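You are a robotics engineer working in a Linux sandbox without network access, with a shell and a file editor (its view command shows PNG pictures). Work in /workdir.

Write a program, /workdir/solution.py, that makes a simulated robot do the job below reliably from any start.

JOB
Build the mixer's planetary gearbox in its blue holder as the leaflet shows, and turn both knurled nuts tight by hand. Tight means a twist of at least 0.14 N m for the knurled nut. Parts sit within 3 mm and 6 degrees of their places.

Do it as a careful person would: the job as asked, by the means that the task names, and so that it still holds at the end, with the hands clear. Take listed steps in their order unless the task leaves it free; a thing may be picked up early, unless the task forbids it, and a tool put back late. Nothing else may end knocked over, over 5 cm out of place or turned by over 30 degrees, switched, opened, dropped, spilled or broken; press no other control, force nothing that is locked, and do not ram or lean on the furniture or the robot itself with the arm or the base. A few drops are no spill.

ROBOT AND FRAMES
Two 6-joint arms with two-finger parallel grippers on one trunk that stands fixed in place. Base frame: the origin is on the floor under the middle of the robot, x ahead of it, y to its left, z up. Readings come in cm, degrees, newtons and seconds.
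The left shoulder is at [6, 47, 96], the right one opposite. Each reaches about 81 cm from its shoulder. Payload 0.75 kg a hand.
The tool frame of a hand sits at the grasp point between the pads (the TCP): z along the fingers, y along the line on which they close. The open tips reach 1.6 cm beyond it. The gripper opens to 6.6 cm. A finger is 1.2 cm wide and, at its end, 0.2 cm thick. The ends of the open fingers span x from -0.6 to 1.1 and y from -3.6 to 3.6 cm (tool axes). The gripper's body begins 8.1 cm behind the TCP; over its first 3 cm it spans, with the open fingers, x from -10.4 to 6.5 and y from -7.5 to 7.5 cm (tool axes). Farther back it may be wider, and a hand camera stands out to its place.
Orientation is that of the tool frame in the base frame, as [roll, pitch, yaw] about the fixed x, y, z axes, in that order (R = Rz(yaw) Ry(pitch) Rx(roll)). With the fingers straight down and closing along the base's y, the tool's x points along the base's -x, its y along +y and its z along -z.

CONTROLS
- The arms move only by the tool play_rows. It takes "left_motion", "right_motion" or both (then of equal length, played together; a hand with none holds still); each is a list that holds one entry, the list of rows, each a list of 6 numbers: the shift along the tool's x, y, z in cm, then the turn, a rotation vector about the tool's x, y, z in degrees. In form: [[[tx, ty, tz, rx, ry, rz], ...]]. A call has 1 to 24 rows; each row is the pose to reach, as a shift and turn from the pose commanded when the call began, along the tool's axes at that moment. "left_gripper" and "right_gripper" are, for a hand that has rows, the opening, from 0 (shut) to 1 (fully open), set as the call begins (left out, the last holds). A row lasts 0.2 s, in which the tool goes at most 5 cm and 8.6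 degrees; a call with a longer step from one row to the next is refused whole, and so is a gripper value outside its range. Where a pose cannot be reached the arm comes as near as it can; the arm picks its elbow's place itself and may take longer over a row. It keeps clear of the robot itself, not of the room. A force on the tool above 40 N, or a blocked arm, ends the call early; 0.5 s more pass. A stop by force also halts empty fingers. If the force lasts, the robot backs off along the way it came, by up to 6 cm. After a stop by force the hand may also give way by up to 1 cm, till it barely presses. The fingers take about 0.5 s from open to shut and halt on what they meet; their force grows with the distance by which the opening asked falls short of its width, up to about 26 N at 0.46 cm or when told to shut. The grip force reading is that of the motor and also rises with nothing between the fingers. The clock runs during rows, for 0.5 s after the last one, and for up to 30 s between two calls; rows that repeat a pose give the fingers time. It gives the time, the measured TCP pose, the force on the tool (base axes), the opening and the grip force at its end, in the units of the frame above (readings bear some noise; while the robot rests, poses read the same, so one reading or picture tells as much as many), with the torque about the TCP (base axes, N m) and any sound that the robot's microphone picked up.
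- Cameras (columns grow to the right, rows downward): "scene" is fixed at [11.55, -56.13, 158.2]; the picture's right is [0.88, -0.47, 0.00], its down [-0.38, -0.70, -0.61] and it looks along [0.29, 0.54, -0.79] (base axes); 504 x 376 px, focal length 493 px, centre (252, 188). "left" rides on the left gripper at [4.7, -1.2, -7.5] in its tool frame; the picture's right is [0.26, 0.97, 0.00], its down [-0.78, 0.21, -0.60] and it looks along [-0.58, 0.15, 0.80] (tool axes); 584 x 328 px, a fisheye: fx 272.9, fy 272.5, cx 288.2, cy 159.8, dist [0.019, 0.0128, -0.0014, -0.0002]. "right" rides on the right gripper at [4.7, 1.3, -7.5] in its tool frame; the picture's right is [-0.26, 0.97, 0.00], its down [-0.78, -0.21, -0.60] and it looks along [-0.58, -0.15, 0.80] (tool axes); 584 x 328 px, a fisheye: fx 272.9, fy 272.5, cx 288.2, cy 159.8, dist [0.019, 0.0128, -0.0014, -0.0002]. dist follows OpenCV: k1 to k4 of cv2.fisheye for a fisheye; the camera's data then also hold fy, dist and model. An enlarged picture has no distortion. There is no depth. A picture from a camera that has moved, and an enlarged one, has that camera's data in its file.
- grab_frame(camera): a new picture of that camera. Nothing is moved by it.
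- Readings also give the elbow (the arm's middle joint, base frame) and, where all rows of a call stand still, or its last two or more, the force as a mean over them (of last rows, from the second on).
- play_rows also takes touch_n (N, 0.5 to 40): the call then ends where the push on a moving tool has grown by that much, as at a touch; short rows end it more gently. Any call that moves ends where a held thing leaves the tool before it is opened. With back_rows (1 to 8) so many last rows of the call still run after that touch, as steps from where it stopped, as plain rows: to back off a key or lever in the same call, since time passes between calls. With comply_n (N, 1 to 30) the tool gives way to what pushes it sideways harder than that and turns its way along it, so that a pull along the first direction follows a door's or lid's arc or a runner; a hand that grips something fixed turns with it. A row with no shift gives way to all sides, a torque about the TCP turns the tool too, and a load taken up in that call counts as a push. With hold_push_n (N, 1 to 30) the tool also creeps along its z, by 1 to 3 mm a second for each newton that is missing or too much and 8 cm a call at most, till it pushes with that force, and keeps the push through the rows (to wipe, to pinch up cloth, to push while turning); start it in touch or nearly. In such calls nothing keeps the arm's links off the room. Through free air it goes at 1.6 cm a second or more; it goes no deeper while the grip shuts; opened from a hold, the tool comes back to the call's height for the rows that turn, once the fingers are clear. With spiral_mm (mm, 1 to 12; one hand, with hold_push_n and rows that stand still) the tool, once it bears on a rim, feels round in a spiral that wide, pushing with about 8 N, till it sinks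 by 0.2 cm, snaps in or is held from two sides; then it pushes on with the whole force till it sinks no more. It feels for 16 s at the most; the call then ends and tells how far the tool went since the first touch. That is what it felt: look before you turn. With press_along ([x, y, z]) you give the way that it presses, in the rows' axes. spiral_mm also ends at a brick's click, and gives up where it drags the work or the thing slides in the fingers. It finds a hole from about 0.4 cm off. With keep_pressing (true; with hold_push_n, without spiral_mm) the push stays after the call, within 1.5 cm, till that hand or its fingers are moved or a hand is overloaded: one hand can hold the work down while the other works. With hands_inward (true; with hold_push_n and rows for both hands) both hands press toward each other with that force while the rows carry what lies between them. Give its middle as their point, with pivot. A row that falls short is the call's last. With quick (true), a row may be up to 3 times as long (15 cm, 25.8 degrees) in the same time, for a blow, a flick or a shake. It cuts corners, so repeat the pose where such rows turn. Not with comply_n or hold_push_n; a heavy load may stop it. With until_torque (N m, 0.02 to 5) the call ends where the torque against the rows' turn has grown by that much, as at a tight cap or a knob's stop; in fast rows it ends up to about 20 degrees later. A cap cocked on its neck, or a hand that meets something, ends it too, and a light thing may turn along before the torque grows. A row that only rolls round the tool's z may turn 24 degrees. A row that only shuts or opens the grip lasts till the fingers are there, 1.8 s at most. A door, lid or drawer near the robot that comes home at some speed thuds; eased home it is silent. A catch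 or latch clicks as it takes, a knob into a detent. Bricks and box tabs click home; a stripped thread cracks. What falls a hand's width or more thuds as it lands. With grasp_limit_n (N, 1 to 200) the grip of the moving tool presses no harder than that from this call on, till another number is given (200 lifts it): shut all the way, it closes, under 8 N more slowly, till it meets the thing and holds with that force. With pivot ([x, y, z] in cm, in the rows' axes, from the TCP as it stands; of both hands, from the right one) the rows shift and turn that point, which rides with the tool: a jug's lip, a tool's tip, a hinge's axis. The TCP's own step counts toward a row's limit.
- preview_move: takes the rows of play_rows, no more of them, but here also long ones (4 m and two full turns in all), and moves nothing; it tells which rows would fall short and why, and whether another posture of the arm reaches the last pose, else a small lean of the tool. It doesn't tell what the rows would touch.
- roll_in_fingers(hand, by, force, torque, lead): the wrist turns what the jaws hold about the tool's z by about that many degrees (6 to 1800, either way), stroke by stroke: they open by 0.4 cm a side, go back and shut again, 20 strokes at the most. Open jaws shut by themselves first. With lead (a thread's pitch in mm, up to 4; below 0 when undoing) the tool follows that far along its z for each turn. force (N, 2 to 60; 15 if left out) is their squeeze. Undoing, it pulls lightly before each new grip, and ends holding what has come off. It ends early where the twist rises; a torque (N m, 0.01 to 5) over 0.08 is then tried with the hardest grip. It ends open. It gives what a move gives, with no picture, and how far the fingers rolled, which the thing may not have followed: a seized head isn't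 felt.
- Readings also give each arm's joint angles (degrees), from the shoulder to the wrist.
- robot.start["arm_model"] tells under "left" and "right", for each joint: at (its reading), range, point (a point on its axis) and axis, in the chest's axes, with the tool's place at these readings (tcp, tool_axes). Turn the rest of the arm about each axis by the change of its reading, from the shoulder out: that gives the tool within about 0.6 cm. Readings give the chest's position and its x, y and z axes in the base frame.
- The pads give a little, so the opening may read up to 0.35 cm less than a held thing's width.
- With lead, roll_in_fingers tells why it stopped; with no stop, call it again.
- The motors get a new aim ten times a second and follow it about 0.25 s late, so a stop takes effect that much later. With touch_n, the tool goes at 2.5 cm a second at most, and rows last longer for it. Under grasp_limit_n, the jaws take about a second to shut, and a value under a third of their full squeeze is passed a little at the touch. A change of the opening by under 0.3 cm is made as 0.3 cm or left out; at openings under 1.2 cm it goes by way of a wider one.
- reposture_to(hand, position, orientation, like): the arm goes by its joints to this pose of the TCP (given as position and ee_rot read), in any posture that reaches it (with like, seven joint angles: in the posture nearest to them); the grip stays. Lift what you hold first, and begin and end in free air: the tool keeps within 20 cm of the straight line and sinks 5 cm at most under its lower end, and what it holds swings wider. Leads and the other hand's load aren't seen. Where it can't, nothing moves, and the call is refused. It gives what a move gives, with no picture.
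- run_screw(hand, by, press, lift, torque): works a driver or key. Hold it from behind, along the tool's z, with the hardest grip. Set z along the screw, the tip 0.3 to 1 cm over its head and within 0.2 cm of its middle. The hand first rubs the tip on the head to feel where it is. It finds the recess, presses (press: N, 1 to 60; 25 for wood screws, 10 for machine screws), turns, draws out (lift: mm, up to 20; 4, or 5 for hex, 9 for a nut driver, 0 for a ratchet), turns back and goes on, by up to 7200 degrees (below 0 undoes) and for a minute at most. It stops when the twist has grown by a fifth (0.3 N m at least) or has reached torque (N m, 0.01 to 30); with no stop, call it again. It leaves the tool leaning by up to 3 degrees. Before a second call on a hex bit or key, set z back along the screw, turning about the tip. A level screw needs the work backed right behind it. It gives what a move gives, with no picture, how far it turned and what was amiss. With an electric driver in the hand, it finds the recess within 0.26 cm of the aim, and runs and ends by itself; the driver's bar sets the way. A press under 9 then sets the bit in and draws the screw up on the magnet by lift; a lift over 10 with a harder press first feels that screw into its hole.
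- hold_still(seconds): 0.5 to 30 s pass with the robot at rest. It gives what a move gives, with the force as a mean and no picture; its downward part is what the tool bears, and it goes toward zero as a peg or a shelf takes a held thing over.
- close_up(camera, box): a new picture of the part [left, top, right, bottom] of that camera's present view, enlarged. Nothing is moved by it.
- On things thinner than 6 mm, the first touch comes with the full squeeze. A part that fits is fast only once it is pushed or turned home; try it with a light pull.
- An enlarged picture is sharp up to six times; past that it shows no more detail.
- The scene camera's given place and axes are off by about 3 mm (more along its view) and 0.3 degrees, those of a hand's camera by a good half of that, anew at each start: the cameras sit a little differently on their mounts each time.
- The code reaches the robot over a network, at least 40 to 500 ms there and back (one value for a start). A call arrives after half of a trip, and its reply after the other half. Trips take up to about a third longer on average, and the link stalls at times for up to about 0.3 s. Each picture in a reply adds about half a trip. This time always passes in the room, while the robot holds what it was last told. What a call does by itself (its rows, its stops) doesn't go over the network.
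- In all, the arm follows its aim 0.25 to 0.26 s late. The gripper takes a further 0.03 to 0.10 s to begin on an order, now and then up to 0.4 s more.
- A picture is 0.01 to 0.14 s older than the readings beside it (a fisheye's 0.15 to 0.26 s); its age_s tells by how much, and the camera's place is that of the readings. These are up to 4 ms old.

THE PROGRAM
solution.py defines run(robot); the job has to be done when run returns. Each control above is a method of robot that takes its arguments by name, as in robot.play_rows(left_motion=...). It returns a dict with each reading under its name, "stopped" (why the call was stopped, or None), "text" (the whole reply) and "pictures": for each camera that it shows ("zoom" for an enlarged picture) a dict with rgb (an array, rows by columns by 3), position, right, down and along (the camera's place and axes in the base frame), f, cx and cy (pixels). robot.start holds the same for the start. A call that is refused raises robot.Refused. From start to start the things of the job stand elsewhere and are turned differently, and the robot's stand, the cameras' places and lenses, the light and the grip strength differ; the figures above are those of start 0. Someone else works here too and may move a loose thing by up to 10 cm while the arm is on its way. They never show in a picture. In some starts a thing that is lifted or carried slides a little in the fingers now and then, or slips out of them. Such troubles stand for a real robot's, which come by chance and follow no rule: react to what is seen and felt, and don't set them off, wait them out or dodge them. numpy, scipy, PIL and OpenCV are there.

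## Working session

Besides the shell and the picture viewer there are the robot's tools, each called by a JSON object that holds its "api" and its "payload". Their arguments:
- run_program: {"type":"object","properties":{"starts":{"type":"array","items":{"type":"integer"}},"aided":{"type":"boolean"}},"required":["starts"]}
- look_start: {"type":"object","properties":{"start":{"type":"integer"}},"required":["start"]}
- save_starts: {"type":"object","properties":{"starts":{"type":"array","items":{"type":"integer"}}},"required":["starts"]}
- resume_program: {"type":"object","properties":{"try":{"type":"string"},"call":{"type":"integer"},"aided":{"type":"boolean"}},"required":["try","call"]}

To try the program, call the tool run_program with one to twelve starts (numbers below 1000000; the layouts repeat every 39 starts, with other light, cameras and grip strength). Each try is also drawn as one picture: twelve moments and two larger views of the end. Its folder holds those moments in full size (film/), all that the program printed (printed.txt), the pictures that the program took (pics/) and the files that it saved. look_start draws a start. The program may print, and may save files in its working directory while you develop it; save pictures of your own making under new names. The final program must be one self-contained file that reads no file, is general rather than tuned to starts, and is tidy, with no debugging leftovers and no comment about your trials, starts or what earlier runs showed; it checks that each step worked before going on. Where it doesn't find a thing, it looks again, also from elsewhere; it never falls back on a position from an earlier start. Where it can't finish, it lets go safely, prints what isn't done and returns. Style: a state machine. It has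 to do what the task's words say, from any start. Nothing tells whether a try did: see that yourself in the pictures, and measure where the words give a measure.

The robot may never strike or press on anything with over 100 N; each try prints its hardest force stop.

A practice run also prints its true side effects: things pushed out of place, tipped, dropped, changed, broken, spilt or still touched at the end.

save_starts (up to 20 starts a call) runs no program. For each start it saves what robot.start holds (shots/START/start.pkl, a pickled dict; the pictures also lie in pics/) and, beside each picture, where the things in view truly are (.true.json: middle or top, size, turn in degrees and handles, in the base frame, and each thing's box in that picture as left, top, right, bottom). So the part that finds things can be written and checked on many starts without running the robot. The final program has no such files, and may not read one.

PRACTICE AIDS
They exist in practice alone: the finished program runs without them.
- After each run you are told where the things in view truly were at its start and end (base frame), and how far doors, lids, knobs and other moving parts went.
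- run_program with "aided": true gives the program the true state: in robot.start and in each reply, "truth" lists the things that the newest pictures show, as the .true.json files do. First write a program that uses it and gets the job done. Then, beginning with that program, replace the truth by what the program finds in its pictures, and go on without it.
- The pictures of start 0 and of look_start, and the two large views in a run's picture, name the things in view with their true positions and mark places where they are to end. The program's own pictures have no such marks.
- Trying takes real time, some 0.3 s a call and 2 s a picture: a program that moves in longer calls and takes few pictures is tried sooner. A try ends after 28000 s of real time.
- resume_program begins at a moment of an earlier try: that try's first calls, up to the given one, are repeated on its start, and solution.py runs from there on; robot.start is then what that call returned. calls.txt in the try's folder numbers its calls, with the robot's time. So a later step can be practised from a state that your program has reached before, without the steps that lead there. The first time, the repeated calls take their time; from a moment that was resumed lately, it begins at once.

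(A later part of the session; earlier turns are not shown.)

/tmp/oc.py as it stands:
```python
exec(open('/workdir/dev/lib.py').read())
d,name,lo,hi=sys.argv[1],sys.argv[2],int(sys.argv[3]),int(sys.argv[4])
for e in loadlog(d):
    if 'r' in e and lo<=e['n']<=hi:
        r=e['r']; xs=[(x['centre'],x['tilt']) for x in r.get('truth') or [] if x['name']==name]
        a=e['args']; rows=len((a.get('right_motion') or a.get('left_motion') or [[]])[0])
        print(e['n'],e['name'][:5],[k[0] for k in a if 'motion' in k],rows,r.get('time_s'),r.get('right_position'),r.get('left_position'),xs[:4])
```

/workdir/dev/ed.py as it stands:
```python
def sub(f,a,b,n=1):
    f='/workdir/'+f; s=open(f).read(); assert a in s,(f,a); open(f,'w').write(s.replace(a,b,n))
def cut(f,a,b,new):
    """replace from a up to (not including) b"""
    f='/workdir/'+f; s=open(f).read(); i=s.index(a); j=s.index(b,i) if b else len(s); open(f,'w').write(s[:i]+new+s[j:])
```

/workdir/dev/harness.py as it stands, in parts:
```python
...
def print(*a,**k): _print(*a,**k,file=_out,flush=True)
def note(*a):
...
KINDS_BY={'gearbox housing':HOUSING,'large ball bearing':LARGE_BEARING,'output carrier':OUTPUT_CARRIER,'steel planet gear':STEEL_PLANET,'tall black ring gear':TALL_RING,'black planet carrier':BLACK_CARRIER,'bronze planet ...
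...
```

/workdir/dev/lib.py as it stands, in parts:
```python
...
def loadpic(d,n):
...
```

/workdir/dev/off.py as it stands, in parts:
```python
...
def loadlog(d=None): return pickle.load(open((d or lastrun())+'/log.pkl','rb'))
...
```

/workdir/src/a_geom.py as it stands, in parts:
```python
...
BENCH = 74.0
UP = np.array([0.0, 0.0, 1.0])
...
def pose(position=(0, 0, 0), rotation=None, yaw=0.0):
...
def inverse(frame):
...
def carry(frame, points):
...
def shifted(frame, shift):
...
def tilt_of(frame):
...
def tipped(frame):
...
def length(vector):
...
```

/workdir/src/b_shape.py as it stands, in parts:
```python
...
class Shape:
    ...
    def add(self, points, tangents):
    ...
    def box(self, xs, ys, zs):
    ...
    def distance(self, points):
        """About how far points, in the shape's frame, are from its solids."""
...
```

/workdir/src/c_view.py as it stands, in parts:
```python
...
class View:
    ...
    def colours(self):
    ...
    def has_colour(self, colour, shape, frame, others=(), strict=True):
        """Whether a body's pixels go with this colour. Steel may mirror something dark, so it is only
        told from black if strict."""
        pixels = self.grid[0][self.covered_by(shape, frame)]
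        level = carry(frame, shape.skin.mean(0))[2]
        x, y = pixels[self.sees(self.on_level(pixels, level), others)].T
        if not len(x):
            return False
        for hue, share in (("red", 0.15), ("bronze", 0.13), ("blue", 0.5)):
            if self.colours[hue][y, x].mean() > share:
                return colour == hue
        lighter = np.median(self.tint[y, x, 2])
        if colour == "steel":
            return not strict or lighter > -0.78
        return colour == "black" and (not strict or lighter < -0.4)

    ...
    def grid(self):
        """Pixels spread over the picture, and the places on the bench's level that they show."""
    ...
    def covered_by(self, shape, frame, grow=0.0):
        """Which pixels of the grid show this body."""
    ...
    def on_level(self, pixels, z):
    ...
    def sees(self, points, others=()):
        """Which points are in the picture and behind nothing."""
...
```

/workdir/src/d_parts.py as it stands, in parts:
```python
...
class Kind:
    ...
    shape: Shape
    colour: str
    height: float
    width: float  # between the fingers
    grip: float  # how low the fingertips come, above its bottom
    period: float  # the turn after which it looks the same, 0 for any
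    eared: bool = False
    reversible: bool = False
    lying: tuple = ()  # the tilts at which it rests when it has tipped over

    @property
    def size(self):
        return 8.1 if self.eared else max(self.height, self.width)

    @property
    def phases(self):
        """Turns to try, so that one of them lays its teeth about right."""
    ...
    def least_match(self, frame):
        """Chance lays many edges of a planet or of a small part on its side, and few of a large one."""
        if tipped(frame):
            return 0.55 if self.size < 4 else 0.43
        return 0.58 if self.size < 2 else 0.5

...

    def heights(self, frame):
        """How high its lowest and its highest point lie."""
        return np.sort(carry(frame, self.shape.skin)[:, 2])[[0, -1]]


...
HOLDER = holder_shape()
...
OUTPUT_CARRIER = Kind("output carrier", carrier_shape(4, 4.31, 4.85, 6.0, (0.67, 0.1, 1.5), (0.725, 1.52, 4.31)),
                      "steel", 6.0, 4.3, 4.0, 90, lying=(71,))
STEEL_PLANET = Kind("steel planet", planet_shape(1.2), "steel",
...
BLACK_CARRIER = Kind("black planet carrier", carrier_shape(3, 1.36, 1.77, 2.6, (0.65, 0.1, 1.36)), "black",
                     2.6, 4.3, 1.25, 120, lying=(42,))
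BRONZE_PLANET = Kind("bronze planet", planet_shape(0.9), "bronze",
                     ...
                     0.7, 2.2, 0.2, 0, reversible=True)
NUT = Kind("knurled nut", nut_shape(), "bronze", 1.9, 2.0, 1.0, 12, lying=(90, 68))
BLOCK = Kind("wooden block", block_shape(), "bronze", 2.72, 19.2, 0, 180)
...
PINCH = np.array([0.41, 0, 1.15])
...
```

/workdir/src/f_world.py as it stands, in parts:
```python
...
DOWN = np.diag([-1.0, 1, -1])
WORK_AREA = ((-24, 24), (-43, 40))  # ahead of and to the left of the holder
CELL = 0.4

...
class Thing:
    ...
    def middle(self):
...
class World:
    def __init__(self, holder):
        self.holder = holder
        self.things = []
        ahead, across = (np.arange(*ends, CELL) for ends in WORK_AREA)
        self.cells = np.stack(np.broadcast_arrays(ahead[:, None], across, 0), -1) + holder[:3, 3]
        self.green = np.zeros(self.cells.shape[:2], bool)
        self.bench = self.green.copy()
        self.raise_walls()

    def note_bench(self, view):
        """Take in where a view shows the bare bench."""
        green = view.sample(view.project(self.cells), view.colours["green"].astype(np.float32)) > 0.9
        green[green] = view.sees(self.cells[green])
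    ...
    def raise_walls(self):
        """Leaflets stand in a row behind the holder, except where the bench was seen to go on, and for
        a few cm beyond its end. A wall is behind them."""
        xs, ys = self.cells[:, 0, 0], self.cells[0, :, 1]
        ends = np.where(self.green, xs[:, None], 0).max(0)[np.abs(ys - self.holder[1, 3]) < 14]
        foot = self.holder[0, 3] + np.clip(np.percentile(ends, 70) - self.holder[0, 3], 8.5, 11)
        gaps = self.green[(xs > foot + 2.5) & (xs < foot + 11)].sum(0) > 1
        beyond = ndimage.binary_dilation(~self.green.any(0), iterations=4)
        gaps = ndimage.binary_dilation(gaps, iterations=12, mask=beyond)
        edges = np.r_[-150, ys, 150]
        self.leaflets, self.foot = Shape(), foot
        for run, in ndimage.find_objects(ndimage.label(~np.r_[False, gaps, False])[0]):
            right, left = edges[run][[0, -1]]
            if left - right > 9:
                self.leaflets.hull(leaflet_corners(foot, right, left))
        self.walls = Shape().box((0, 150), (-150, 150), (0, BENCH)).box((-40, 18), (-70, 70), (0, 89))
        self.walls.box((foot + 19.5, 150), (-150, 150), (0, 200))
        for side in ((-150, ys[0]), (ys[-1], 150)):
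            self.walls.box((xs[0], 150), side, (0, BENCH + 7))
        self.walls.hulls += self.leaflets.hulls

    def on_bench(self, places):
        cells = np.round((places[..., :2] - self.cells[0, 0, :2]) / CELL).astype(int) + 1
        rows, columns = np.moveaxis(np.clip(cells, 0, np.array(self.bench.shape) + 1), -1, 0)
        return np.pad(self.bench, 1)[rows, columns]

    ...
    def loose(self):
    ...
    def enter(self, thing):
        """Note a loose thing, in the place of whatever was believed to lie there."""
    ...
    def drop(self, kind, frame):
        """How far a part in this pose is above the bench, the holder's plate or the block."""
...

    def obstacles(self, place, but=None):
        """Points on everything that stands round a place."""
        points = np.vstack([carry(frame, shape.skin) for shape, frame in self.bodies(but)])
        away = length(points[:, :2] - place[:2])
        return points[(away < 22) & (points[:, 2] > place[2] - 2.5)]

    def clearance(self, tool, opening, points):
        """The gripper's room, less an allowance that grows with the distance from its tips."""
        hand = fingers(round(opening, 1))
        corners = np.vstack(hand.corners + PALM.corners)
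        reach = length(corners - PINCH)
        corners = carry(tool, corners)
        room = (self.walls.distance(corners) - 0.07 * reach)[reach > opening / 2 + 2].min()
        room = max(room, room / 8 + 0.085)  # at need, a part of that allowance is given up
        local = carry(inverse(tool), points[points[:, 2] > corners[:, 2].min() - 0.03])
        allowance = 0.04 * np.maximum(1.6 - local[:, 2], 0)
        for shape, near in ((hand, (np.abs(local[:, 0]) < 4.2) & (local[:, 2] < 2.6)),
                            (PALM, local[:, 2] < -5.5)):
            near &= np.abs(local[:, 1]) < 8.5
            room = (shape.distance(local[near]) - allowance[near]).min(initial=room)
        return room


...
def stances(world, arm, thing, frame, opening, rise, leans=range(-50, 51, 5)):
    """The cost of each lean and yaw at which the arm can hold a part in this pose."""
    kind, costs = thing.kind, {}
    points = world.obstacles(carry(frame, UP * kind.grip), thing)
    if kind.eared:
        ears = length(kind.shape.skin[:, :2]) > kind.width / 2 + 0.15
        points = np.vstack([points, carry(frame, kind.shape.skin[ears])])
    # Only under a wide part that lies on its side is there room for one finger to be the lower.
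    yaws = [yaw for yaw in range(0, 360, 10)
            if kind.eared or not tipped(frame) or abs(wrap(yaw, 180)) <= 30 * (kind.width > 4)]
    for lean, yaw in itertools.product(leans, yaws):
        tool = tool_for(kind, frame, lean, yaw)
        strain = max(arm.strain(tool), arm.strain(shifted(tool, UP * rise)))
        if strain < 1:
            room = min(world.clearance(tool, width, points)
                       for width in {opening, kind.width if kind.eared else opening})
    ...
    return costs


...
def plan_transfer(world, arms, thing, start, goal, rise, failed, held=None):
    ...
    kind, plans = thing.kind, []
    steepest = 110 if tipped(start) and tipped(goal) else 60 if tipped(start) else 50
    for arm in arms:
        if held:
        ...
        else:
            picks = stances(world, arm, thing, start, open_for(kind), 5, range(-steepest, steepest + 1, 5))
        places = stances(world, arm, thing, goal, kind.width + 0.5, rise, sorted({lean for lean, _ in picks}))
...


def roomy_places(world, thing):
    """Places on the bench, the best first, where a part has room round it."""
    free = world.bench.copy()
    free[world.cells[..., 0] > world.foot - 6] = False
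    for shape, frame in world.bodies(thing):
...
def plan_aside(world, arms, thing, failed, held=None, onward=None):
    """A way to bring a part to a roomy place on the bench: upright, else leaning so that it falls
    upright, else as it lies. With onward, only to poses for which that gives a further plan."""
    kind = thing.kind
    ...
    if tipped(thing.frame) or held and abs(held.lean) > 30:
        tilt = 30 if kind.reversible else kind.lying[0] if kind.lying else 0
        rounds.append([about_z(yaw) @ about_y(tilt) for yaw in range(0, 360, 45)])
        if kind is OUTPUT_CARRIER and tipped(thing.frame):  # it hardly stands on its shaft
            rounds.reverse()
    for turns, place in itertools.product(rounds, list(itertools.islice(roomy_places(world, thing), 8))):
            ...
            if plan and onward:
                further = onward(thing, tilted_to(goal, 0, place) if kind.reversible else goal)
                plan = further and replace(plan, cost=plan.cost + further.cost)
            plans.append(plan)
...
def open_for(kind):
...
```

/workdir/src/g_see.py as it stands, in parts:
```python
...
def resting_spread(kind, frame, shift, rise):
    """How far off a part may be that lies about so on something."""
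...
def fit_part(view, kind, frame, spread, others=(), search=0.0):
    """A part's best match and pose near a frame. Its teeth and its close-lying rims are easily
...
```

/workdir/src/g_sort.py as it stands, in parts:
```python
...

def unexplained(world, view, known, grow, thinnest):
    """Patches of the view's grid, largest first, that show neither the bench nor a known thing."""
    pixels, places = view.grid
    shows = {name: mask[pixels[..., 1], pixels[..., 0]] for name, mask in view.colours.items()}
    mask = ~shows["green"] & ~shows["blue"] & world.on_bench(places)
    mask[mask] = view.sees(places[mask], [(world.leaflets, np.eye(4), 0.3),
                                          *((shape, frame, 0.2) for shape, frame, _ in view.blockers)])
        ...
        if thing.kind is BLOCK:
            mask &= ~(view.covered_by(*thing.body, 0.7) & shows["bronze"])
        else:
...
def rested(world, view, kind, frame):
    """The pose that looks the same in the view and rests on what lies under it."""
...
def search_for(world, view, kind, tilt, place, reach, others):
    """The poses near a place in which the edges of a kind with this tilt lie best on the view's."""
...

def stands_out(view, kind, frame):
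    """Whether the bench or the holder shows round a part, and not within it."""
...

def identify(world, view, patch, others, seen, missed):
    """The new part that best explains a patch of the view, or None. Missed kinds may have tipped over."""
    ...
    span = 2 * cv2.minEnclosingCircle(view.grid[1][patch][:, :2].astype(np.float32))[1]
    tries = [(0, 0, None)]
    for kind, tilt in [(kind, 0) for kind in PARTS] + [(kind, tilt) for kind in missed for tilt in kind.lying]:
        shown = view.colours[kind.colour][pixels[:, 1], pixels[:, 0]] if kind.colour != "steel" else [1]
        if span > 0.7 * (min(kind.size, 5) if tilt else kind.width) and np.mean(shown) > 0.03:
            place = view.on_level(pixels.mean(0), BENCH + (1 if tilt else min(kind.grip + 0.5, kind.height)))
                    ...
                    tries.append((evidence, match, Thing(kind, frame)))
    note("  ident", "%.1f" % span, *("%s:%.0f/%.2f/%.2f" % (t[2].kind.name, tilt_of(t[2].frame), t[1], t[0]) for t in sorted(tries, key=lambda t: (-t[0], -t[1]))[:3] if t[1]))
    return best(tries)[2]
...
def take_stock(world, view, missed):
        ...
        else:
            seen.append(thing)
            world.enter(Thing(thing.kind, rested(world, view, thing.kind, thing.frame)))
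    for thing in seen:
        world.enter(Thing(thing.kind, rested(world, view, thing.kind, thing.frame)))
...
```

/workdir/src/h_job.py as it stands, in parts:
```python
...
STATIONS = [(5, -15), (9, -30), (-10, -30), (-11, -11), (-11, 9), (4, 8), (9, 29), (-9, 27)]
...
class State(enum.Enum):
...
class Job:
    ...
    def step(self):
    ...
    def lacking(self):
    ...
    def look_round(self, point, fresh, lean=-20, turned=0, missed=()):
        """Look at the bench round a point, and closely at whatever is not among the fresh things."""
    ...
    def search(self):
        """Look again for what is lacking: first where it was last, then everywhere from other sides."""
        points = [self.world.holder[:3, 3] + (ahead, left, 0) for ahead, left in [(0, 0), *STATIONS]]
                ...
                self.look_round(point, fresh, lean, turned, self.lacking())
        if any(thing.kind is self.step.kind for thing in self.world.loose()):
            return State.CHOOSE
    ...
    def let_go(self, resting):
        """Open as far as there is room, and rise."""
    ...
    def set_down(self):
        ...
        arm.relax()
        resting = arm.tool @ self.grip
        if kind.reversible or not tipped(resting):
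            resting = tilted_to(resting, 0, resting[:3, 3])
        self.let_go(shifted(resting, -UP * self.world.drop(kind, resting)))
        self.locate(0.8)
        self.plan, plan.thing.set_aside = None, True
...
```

View /workdir/v/a.png

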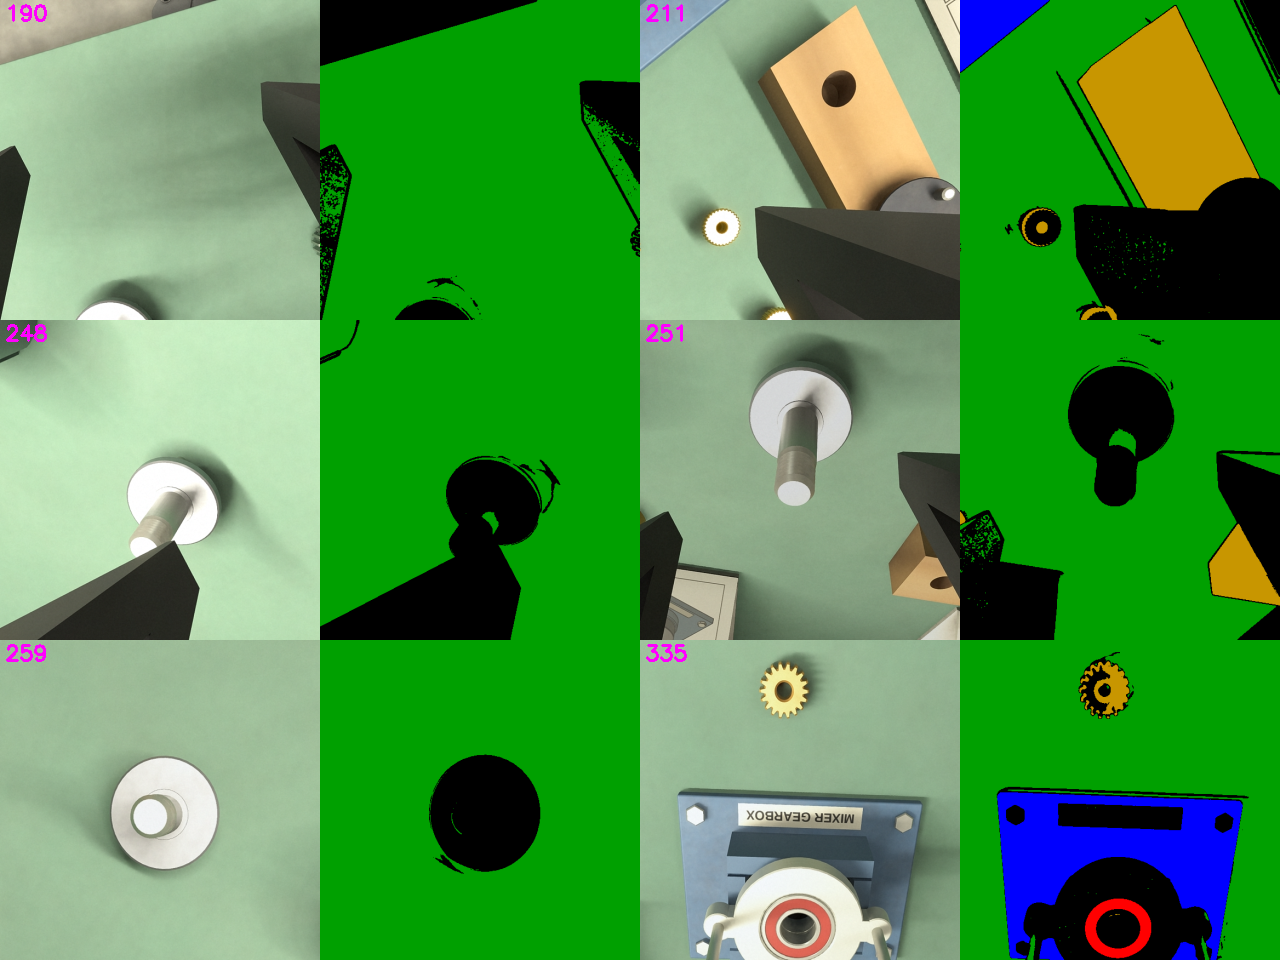

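```bash
cd /workdir; cat /tmp/mv.py; cat > /tmp/mv2.py <<'E'
exec(open('/workdir/dev/lib.py').read())
import multiprocessing as mp
def one(d):
    try: L=loadlog(d)
    except Exception: return []
    out=[]; first={}; seen=set()
    hold=None; steps=0
    for l in L:
        if 'r' not in l or not l['r'].get('truth'): continue
        for x in l['r']['truth']:
            if x['name'] not in KINDS_BY: continue
            k=KINDS_BY[x['name']]
            if x['tilt']>25 and x['foot_top_z'][0]<74.7 and not (k.reversible and x['tilt']>155):
                key=(x['name'],round(x['tilt']/30))
                if key not in seen: seen.add(key); out.append((l['n'],x['name'],x['tilt'],x['centre']))
    return [(d[5:],)+o for o in out]
ds=[d for d in sorted(glob.glob('runs/0[34]*')) if os.path.exists(d+'/log.pkl')]
with mp.Pool(8) as P: R=P.map(one,ds)
print(len(ds))
for r in R:
    for o in r: print(*o)
E
python3 /tmp/mv2.py; for d in runs/0[34]*; do grep -a "is not where it was" $d/notes.txt | head -1 | sed "s|^|$d |"; done | cut -d' ' -f4- | sort | uniq -c
```

```text
exec(open('/workdir/dev/lib.py').read())
for d in sys.argv[1:]:
    try: L=loadlog(d)
    except Exception: continue
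    known=[]; out=[]; tcp={}
    for l in L:
        if 'name' not in l: continue
        r=l['r']
        for a in('left','right'):
            if a+'_position' in r: tcp[a]=np.array(r[a+'_position'])
        t=r.get('truth') or []
        for x in t:
            c=np.array(x['centre'])
            if c[2]>77.7 or x['name'] not in KINDS_BY: continue
            if any(k[0]==x['name'] and length(k[1]-c)<1.5 for k in known): continue
            if l['n']>95 and min((length(p-c) for p in tcp.values()),default=0)>6: out.append('%d %s %s tilt %d'%(l['n'],x['name'],x['centre'],x['tilt']))
            known.append((x['name'],c))
    print(d,out[:4])
51
040_start0 189 output carrier 71 [40.5, -38.1, 75.6]
040_start19 1 output carrier 71 [52.2, -7.7, 75.6]
040_start2 274 output carrier 75 [33.9, -32.7, 75.7]
040_start2 276 output carrier 101 [19.3, -33.8, 61.7]
041_start19 304 output carrier 71 [52.2, -7.7, 75.6]
042_start56 302 output carrier 142 [30.4, -49.1, 77.5]
042_start56 303 output carrier 118 [31.3, -50.1, 76.9]
042_start56 304 output carrier 87 [31.5, -52.7, 76.1]
042_start58 1 output carrier 71 [52.2, -7.7, 75.6]
042_start58 906 small ball bearing 73 [34.2, -7.3, 75.9]
046_start136 1 output carrier 71 [52.2, -7.7, 75.6]
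047_start96 257 output carrier 71 [40.3, -18.8, 75.6]
048_start92 189 output carrier 179 [38.9, -25.5, 77.0]
048_start95 217 output carrier 87 [34.9, -52.4, 76.1]
      3 bronze planet is not where it was
      2 large bearing is not where it was
      1 motor pinion is not where it was
      6 output carrier is not where it was
      5 steel planet is not where it was
```

```bash
cd /workdir; ls runs/048_start95/film | tail -5; grep -a "grab_frame" runs/048_start95/calls.txt | sed -n '10,16p'; cat > /tmp/w3.py <<'E'
exec(open('/workdir/dev/lib.py').read())
ims=[]
for a in sys.argv[1:]:
    d,n=a.split(':'); im=loadpic('runs/'+d,int(n))['rgb']; im=cv2.resize(im,None,fx=640/im.shape[1],fy=640/im.shape[1]); cv2.putText(im,a,(5,20),0,.6,(255,0,255),2); ims.append(im)
H=max(i.shape[0] for i in ims); ims=[np.pad(i,((0,H-i.shape[0]),(0,0),(0,0))) for i in ims]; ims+=[ims[0]*0]*(len(ims)%2)
cv2.imwrite('v/a.png',np.vstack([np.hstack(ims[i:i+2]) for i in range(0,len(ims),2)])[...,::-1])
E
python3 /tmp/oc.py runs/048_start95 "output carrier" 212 222;  python3 /tmp/oc.py runs/042_start56 "output carrier" 298 308; grep -a "grab_frame" runs/042_start56/calls.txt | sed -n '10,18p'
```

```text
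07_325s.png
08_456s.png
09_571s.png
10_758s.png
11_831s.png
89 191.6 s grab_frame
225 398.9 s grab_frame
228 403.2 s grab_frame
231 408.5 s grab_frame
234 416.9 s grab_frame
243 435.6 s grab_frame
246 440.5 s grab_frame
212 play_ ['l'] 8 373.0 [29.08, -46.52, 104.02] [44.76, -4.32, 85.79] [([31.9, -41.9, 77.0], 0)]
213 play_ ['l'] 1 374.1 [29.08, -46.52, 104.02] [44.75, -4.33, 85.83] [([31.9, -41.9, 77.0], 0)]
214 close [] 0 None None None [([31.9, -41.9, 77.0], 0)]
215 play_ ['l'] 24 380.8 [29.08, -46.52, 104.03] [31.2, 46.57, 104.34] [([31.9, -41.9, 77.0], 0)]
216 play_ ['l'] 2 381.8 [29.08, -46.52, 104.03] [29.8, 47.3, 104.2] [([31.9, -41.9, 77.0], 0)]
217 play_ ['r'] 13 385.1 [32.21, -41.55, 84.16] [29.71, 47.32, 104.18] [([34.9, -52.4, 76.1], 87)]
218 close [] 0 None None None [([35.2, -52.6, 76.1], 87)]
219 play_ ['r'] 1 386.7 [32.14, -41.53, 84.06] [29.68, 47.32, 104.16] [([35.2, -52.6, 76.1], 87)]
220 play_ ['r'] 8 389.0 [32.0, -41.24, 85.45] [29.67, 47.32, 104.11] [([35.2, -52.6, 76.1], 87)]
221 play_ ['r'] 5 390.7 [31.99, -41.37, 87.31] [29.65, 47.32, 104.1] [([35.2, -52.6, 76.1], 87)]
222 play_ ['r'] 1 391.6 [32.01, -41.37, 87.33] [29.64, 47.32, 104.1] [([35.2, -52.6, 76.1], 87)]
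298 play_ ['l'] 1 429.5 [29.29, -46.49, 104.33] [44.91, -4.13, 85.71] [([31.9, -41.9, 77.0], 0)]
299 close [] 0 None None None [([31.9, -41.9, 77.0], 0)]
300 play_ ['l'] 24 435.7 [29.29, -46.49, 104.33] [32.92, 45.74, 104.45] [([31.9, -41.9, 77.0], 0)]
301 play_ ['l'] 3 436.9 [29.29, -46.49, 104.33] [29.88, 47.54, 103.99] [([31.9, -41.9, 77.0], 0)]
302 play_ ['r'] 13 440.0 [32.25, -41.37, 84.33] [29.82, 47.55, 103.93] [([30.4, -49.1, 77.5], 142)]
303 close [] 0 None None None [([31.3, -50.1, 76.9], 118)]
304 play_ ['r'] 1 441.1 [32.24, -41.37, 84.32] [29.8, 47.55, 103.92] [([31.5, -52.7, 76.1], 87)]
305 play_ ['r'] 8 443.2 [32.33, -41.17, 85.72] [29.77, 47.55, 103.9] [([31.5, -52.7, 76.1], 87)]
306 play_ ['r'] 5 444.8 [32.15, -41.21, 87.38] [29.74, 47.57, 103.88] [([31.5, -52.7, 76.1], 87)]
307 play_ ['r'] 24 450.3 [30.88, -43.7, 94.43] [29.69, 47.57, 103.86] [([31.5, -52.7, 76.1], 87)]
308 play_ ['r'] 5 451.9 [30.55, -44.08, 95.26] [29.68, 47.57, 103.85] [([31.5, -52.7, 76.1], 87)]
92 191.5 s grab_frame
309 451.9 s grab_frame
313 455.5 s grab_frame
316 459.4 s grab_frame
319 464.0 s grab_frame
328 477.9 s grab_frame
333 487.4 s grab_frame
339 500.3 s grab_frame
346 514.9 s grab_frame
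```

```bash
cd /workdir; python3 /tmp/w3.py 048_start95:225 048_start95:228 048_start95:231 042_start56:309 042_start56:313 042_start56:316; for d in runs/0[34]*; do grep -a "is not where it was" $d/notes.txt | head -1 | sed "s|^|$d |"; done | awk '{n=$1; sub(/.*start/,"",n); print n%39, $1, $4,$5}' | sort -n | tr '\n' ';'; echo; ls -d runs/04* | sed 's/.*start//' | awk '{print $1%39 ":" $1}' | sort -n | tr '\n' ' '
```

```text
0 runs/040_start0 output carrier;2 runs/040_start2 output carrier;3 runs/040_start3 steel planet;7 runs/042_start46 bronze planet;7 runs/048_start46 steel planet;8 runs/040_start8 large bearing;9 runs/047_start87 steel planet;9 runs/048_start87 steel planet;10 runs/047_start88 motor pinion;11 runs/047_start89 steel planet;13 runs/047_start91 bronze planet;14 runs/048_start92 output carrier;15 runs/042_start54 bronze planet;15 runs/048_start93 large bearing;17 runs/042_start56 output carrier;17 runs/048_start95 output carrier;19 runs/041_start19 output carrier;
0:0 0:117 0:117 0:39 0:78 2:2 2:41 3:3 4:43 5:5 6:84 6:84 6:84 7:46 7:46 7:7 8:47 8:8 9:87 9:87 10:88 11:89 12:90 13:91 14:14 14:92 15:54 15:93 15:93 16:172 16:172 16:172 16:94 17:134 17:56 17:95 18:96 19:136 19:19 19:19 19:58 
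```

View /workdir/v/a.png

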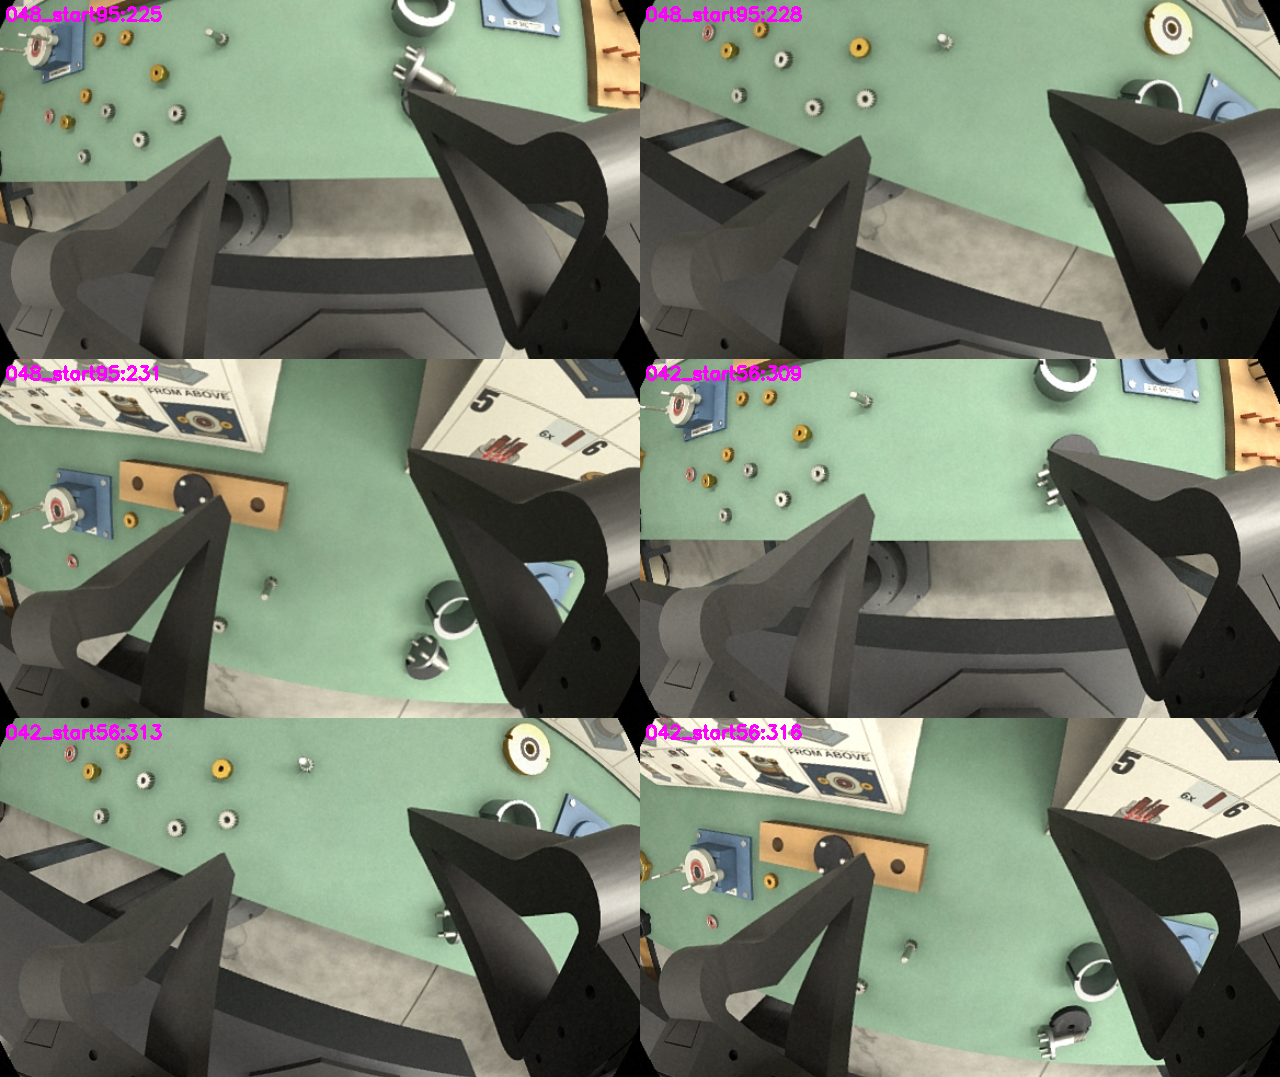

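```bash
cd /workdir; rm -rf /tmp/src_bak6; cp -r src /tmp/src_bak6; sed -n 1,118p src/a_geom.py | grep -n "def unspun" -A14; grep -n "def tilted_to" -A12 src/a_geom.py; grep -n "def tipped" -A4 src/a_geom.py; grep -n "def tilt_of" -A3 src/a_geom.py; sed -n 1,138p src/b_shape.py
```

```text
96:def unspun(frame):
97-    """The frame spun about its z till its y is level, or for an upright one, along the base's."""
98-    axis = frame[:3, 2]
99-    side = unit(np.cross(UP, axis) if tipped(frame) else np.cross(axis, (1, 0, 0)))
100-    return pose(frame[:3, 3], np.stack([np.cross(side, axis), side, axis], 1))
101-
102-
103-def wrap(angle, period=360.0):
104-    return (angle + period / 2) % period - period / 2
105-
106-
107-def heading(angle):
108-    return np.stack([np.cos(angle * RAD), np.sin(angle * RAD), np.zeros_like(angle)], -1)
109-
110-
90:def tilted_to(frame, tilt, pivot):
91-    """The frame with another tilt in the same direction."""
92-    axis = unit(np.cross(UP, frame[:3, 2]))
93-    return nudge(np.r_[0, 0, 0, axis * (tilt - tilt_of(frame))], pivot) @ frame
94-
95-
96-def unspun(frame):
97-    """The frame spun about its z till its y is level, or for an upright one, along the base's."""
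98-    axis = frame[:3, 2]
99-    side = unit(np.cross(UP, axis) if tipped(frame) else np.cross(axis, (1, 0, 0)))
100-    return pose(frame[:3, 3], np.stack([np.cross(side, axis), side, axis], 1))
101-
102-
86:def tipped(frame):
87-    return tilt_of(frame) > 25
88-
89-
90-def tilted_to(frame, tilt, pivot):
82:def tilt_of(frame):
83-    return np.arccos(np.clip(frame[2, 2], -1, 1)) / RAD
84-
85-
# ----------------------------------------------------------------------------------------------
# Shapes: edges to look for, and solids that hide them or stand in the way.
# ----------------------------------------------------------------------------------------------


class Shape:
    def __init__(self, spacing=0.12):
        self.spacing = spacing
        self.points = np.zeros((0, 3))
        self.tangents = np.zeros((0, 3))
        self.barrels = []
        self.tubes = []
        self.hulls = []
        self.corners = []

    def add(self, points, tangents):
        self.points = np.vstack([self.points, points])
        self.tangents = np.vstack([self.tangents, np.broadcast_to(tangents, np.shape(points))])
        return self

    def line(self, start, end):
        start, end = np.array(start, float), np.array(end, float)
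        count = max(1, round(length(end - start) / self.spacing))
        along = (np.arange(count)[:, None] + 0.5) / count
        return self.add(start + along * (end - start), unit(end - start))

    def outline(self, corners, z):
        for start, end in zip(corners, np.roll(corners, 1, axis=0)):
            self.line([*start[:2], z], [*end[:2], z])
        return self

    def circle(self, radius, z, at=(0, 0), angles=None):
        if angles is None:
            count = max(12, round(2 * np.pi * radius / self.spacing))
            angles = (np.arange(count) + 0.5) * 360 / count
        return self.add(heading(angles) * radius + [*at, z], heading(angles + 90))

    def barrel(self, radius, low, high, at=(0, 0)):
        """The two sides of an upright cylinder, wherever it is seen from."""
        count = max(2, round((high - low) / self.spacing))
        heights = low + (np.arange(count) + 0.5) / count * (high - low)
        self.barrels.append((np.array([*at, 0.0]), radius, heights))
        return self

    def tube(self, radius, low, high, bore=0.0, at=(0, 0)):
        self.tubes.append((*at, radius, bore, low, high))
        return self

    def drum(self, radius, low, high, bore=0.0):
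        self.tube(radius, low, high, bore).barrel(radius, low, high)
        return self.circle(radius, low).circle(radius, high)

    def pin(self, radius, low, high, at=(0, 0)):
        """An upright rod with a chamfered end."""
        self.tube(radius, low, high - 0.1, at=at).barrel(radius, low, high - 0.1, at)
        return self.circle(radius - 0.09, high, at).circle(radius, high - 0.1, at)

    def teeth(self, count, tip, root, z):
        for angle in np.arange(count) * 360 / count:
            out, side = heading(angle), heading(angle + 90)
            self.add([out * tip + UP * z], side)
            for way in (-0.065, 0.065):
                self.add([out * (tip + root) / 2 + side * way + UP * z],
                         unit(out * (tip - root) - side * way))
        return self

    def hull(self, corners):
        self.corners.append(np.asarray(corners, float))
        self.hulls.append(np.unique(ConvexHull(corners).equations.round(6), axis=0))
        return self

    def box(self, xs, ys, zs):
        return self.hull(np.array(list(itertools.product(xs, ys, zs)), float))

    def skin(self):
        """Points spread over its solids."""
        points = []
        for x, y, radius, bore, low, high in self.tubes:
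            for out in np.arange(radius, bore, -0.5):
                count = int(out * 16) + 4
                rim = heading(np.arange(count) * 360 / count) * out + (x, y, 0)
                levels = np.linspace(high, low, int((high - low) / 0.4) + 2)
                points += [rim + UP * z for z in levels[:None if out == radius else 1]]
        for corners in self.corners:
            for start, end in itertools.combinations(corners, 2):
                points.append(np.linspace(start, end, int(length(end - start) / 0.5) + 2))
        return np.unique(np.vstack(points).round(3), axis=0)

    def edges(self, eye):
        """Edge points and their directions, for an eye given in the shape's frame."""
        points, tangents = [self.points], [self.tangents]
        for centre, radius, heights in self.barrels:
            towards = eye[:2] - centre[:2]
            if length(towards) > radius + 0.5:
                middle = np.arctan2(towards[1], towards[0]) / RAD
                half = np.arccos(radius / length(towards)) / RAD
                for side in (middle - half, middle + half):
                    points.append(centre + heading(side) * radius + heights[:, None] * UP)
                    tangents.append(np.tile(UP, (len(heights), 1)))
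        return np.vstack(points), np.vstack(tangents)

    def hides(self, points, eye, grow):
        """Which points, in the shape's frame, lie behind its solids grown by so much."""
        rays = eye - points
        rays[np.abs(rays) < 1e-9] = 1e-9
        hidden = np.zeros(len(points), bool)
        for x, y, radius, bore, low, high in self.tubes:
            ends = (np.array([[low - grow], [high + grow]]) - points[:, 2]) / rays[:, 2]
            first, last = np.maximum(ends.min(0), 0), np.minimum(ends.max(0), 1)
            start, slope = points[:, :2] - (x, y), rays[:, :2]
            nearest = np.clip(-(start * slope).sum(1) / (slope ** 2).sum(1), first, last)
            least, at_first, at_last = (
                length(start + slope * t[:, None]) for t in (nearest, first, last))
            hidden |= ((first < last) & (least < radius + grow)
                       & (np.maximum(at_first, at_last) > bore - grow * (bore > 0)))
        for planes in self.hulls:
            rate = rays @ planes[:, :3].T + 1e-12
            cross = (grow - planes[:, 3] - points @ planes[:, :3].T) / rate
            first = np.where(rate < 0, cross, 0).max(1, initial=0)
            last = np.where(rate > 0, cross, 1).min(1, initial=1)
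            hidden |= first < last
        return hidden

    def distance(self, points):
        """About how far points, in the shape's frame, are from its solids."""
        nearest = np.full(len(points), 99.0)
        for x, y, radius, bore, low, high in self.tubes:
            out = length(points[:, :2] - (x, y))
            across = np.maximum(out - radius, bore - out) if bore else out - radius
            upright = np.maximum(low - points[:, 2], points[:, 2] - high)
            outside = np.hypot(np.maximum(across, 0), np.maximum(upright, 0))
            nearest = np.minimum(nearest, outside + np.minimum(np.maximum(across, upright), 0))
        for planes in self.hulls:
            nearest = np.minimum(nearest, (points @ planes[:, :3].T + planes[:, 3]).max(1))
        return nearest
```

```bash
cd /workdir; cat > /tmp/p.py <<'E'
exec(open('dev/ed.py').read())
A,C,D,F,G,H=('src/%s.py'%n for n in 'a_geom c_view d_parts f_world g_sort h_job'.split())
sub(A,'''def tilted_to(frame, tilt, pivot):''','''def on_its_side(frame):
    return 25 < tilt_of(frame) < 155


def tilted_to(frame, tilt, pivot):''')
sub(A,'''or for an upright one, along the base's."""''','''or for a standing one, along the base's."""''')
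sub(A,'np.cross(UP, axis) if tipped(frame) else','np.cross(UP, axis) if on_its_side(frame) else')
sub(C,'''(("red", 0.15), ("bronze", 0.13), ("blue", 0.5))''','''(("red", 0.15), ("bronze", 0.13))''')
sub(D,'lying=(71,))','lying=(71, 88, 125, 180))')
sub(D,'lying=(42,))','lying=(42, 180))')
sub(D,'lying=(90, 68))','lying=(90, 68, 180))')
sub(D,'''# the tilts at which it rests when it has tipped over''','''# the tilts at which it rests when it has tipped over, the usual one first''')
sub(D,'''        """Chance lays many edges of a planet or of a small part on its side, and few of a large one."""''',
 '''        """Chance lays many edges of a small part, and few of a large one."""''')
sub(D,'return 0.58 if self.size < 2 else 0.5','return 0.58 if self.width < 2 else 0.5')
sub(D,'''    def heights(self, frame):''','''    def settled(self, frame):
        """How it comes to rest when it is let go in this pose."""
        tilt = self.lying[0] if self.lying and tipped(frame) and not self.reversible else 0
        return tilted_to(frame, tilt, self.middle(frame))

    def heights(self, frame):''')
sub(F,'''WORK_AREA = ((-24, 24), (-43, 40))  # ahead of and to the left of the holder
''','''WORK_AREA = ((-24, 24), (-59, 40))  # ahead of and to the left of the holder
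BORDER = -43  # to the right of this lie the things of another job
''')
sub(F,'''        self.bench = self.green.copy()
        self.raise_walls()
''','''        self.bench = self.green.copy()
        self.own = self.cells[..., 1] > holder[1, 3] + BORDER
        self.clutter = Shape().box((0, 150), (-150, holder[1, 3] + BORDER), (0, BENCH + 5.5))
        self.searched = self.own
        self.raise_walls()
''')
sub(F,'''        for side in ((-150, ys[0]), (ys[-1], 150)):
            self.walls.box((xs[0], 150), side, (0, BENCH + 7))
''','''        self.walls.box((xs[0], 150), (ys[-1], 150), (0, BENCH + 7))
''')
sub(F,'return np.pad(self.bench, 1)[rows, columns]','return np.pad(self.bench & self.searched, 1)[rows, columns]')
sub(F,'''        reach = length(corners - PINCH)
        corners = carry(tool, corners)
''','''        reach, upper = length(corners - PINCH), corners[:, 2] < -4
        corners = carry(tool, corners)
''')
sub(F,'''        local = carry(inverse(tool), points[points''','''        room = self.clutter.distance(corners[upper]).min(initial=room)
        local = carry(inverse(tool), points[points''')
sub(F,'if kind.eared or not tipped(frame) or abs(wrap','if kind.eared or not on_its_side(frame) or abs(wrap')
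sub(F,'''    steepest = 110 if tipped(start) and tipped(goal) else 60 if tipped(start) else 50
''','''    leans = [lean for lean in range(-150, 151, 5)
             if all(abs(abs(lean) - tilt_of(frame)) < 53 + 10 * tipped(start) for frame in (start, goal))]
''')
sub(F,'open_for(kind), 5, range(-steepest, steepest + 1, 5))','open_for(kind), 5, leans)')
sub(F,'    free = world.bench.copy()\n','    free = world.bench & world.own\n')
sub(F,'''    upright, else as it lies. With''','''    upright, else on its side. With''')
sub(F,'''        tilt = 30 if kind.reversible else kind.lying[0] if kind.lying else 0
''','''        tilt = 30 if kind.reversible else kind.lying[0] if kind.lying else 0
        if tilt_of(thing.frame) > 115:
            tilt = min(90, tilt + 38)
''')
sub(F,'''                further = onward(thing, tilted_to(goal, 0, place) if kind.reversible else goal)
''','''                further = onward(thing, world.laid_down(kind, goal))
''')
sub(F,'''    def obstacles(self, place, but=None):''','''    def laid_down(self, kind, frame):
        """How a part comes to rest when it is let go in this pose."""
        tilt = kind.lying[0] if kind.lying and tipped(frame) and not kind.reversible else 0
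        frame = tilted_to(frame, tilt, kind.middle(frame))
        return shifted(frame, -UP * self.drop(kind, frame))

    def obstacles(self, place, but=None):''')
cut(D,'    def settled(self, frame):','    def heights(self, frame):','')
sub(H,'''        resting = arm.tool @ self.grip
        if kind.reversible or not tipped(resting):
            resting = tilted_to(resting, 0, resting[:3, 3])
        self.let_go(shifted(resting, -UP * self.world.drop(kind, resting)))
''','''        self.let_go(self.world.laid_down(kind, arm.tool @ self.grip))
''')
# colours
sub(G,'''def unexplained(world, view, known, grow, thinnest):''','''def bare(world, view):
    """Which pixels of the view's grid show the bench, and which the holder."""
    x, y = np.moveaxis(view.grid[0], 2, 0)
    return view.colours["green"][y, x], view.colours["blue"][y, x] & view.covered_by(HOLDER, world.holder, 1)


def unexplained(world, view, known, grow, thinnest):''')
sub(G,'''    shows = {name: mask[pixels[..., 1], pixels[..., 0]] for name, mask in view.colours.items()}
    mask = ~shows["green"] & ~shows["blue"] & world.on_bench(places)
''','''    mask = ~np.any(bare(world, view), 0) & world.on_bench(places)
''')
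sub(G,'''& shows["bronze"])''','''& view.colours["bronze"][pixels[..., 1], pixels[..., 0]])''')
cut(G,'def stands_out(view, kind, frame):','def identify(','''def stands_out(world, view, kind, frame):
    """Whether a part is no piece of the holder; if it has tipped over, also whether it is no piece
    of another thing, and bare ground shows round it and not within it."""
    bench, holder = bare(world, view)
    body = view.covered_by(kind.shape, frame)
    if not tipped(frame):
        return holder[body].mean() < 0.5
    others = [(*thing.body, 0.4) for thing in world.things if thing.kind not in (kind, BLOCK)]
    around = view.covered_by(kind.shape, frame, 0.5) & ~view.covered_by(kind.shape, frame, 0.15)
    note("   stands", (bench | holder)[body].mean(), (bench | holder)[around].mean())
    return (view.sees(kind.middle(frame)[None], others)[0] and (bench | holder)[body].mean() < 0.5
            and (bench | holder)[around].mean() > (0.5 if kind.size < 4 else 0.35))


def weigh(world, view, kind, frame, others):
    """Fit a part near a frame. Returns the length of edge that speaks for it, its match and pose."""
    match, frame = fit_part(view, kind, frame, resting_spread(kind, frame, 0.3, 0.3), others)
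    if (match < kind.least_match(frame) or view.sees(carry(frame, kind.shape.skin)).mean() < 0.75
            or not view.has_colour(kind.colour, kind.shape, frame, others, not tipped(frame))
            or not stands_out(world, view, kind, frame)):
        return 0.0, match, frame
    edges = len(view.edges([(kind.shape, frame)], others)[0]) * kind.shape.spacing
    return (match + 0.05 - kind.least_match(frame)) * math.sqrt(edges), match, frame


''')
cut(G,'''        if span > 0.7 * (min(kind.size, 5)''','''    note("  ident"''','''        if span < 0.7 * (min(kind.size, 4.5) if tilt else kind.width) or np.mean(shown) < 0.03:
            continue
        level = BENCH + (1 if tilt else min(kind.grip + 0.5, kind.height))
        reach = min(4, abs(span - kind.width) / 2 + 1 + bool(tilt))
        for spot in spots if kind in missed else [pixels.mean(0)]:
            for frame in search_for(world, view, kind, tilt, view.on_level(spot, level), reach, others):
                evidence, match, frame = weigh(world, view, kind, frame, others)
                if all(length(kind.middle(frame) - other.middle) > 1 for other in seen):
                    tries.append((evidence, match, Thing(kind, frame)))
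''')
sub(G,'''    tries = [(0, 0, None)]
''','''    spots = cv2.kmeans(pixels.astype(np.float32), int(np.clip(span / 4.5, 1, 4)), None,
                       (cv2.TERM_CRITERIA_MAX_ITER, 8, 0), 1, cv2.KMEANS_PP_CENTERS)[2]
    tries = [(0, 0, None)]
''')
cut(H,'''        """Look again for what is lacking''','''        if any(thing.kind is self.step.kind for thing in self.world.loose()):''','''        """Look again for what is lacking: first where it was last, then everywhere from other sides,
        and then among the other job's things too."""
        world = self.world
        for lean, turned, beyond in ((-20, 0, False), (-5, 0, True), (0, 35, True), (-30, -35, True)):
            world.searched, fresh = world.own | beyond, []
            stations = [(0, 0), *STATIONS, *[(-10, BORDER - 5), (3, BORDER - 5)] * beyond]
            points = [world.holder[:3, 3] + (ahead, left, 0) for ahead, left in stations]
            if self.last_seen is not None:
                points = sorted([self.last_seen, *points], key=lambda point: length(point - self.last_seen))
            for point in points:
                if not self.lacking():
                    return State.CHOOSE
                note("lacking", [kind.name for kind in self.lacking()])
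                self.look_round(point, fresh, lean, turned, self.lacking())
''')
sub(H,'''        if any(thing.kind is self.step.kind for thing in self.world.loose()):''','''        if any(thing.kind is self.step.kind for thing in world.loose()):''')
sub(G,'''            seen.append(thing)
            world.enter(Thing(thing.kind, rested(world, view, thing.kind, thing.frame)))
''','''            seen.append(thing)
            world.enter(Thing(thing.kind, rested(world, view, thing.kind, thing.frame)))
''')
E
python3 /tmp/p.py && ./mk harness n0 t1; grep -n "def restore" -A14 dev/harness.py; ls runs/048_start92/state_* runs/048_start95/state_*
```

```text
80:def restore():
81-    import io,base64
82-    DBG.n,job=_U(io.BytesIO(base64.b64decode(RESUME))).load()
83-    for k,v in dict(turned=0,stroke=None,failed=[],failed_strokes=[],doubts=[],interrupted=State.CHOOSE).items(): job.__dict__.setdefault(k,v)
84-    job.plan=None; return job
85-RESUME=None
runs/048_start92/state_0082.pkl
runs/048_start92/state_0124.pkl
runs/048_start92/state_0187.pkl
runs/048_start95/state_0091.pkl
runs/048_start95/state_0179.pkl
runs/048_start95/state_0214.pkl
```

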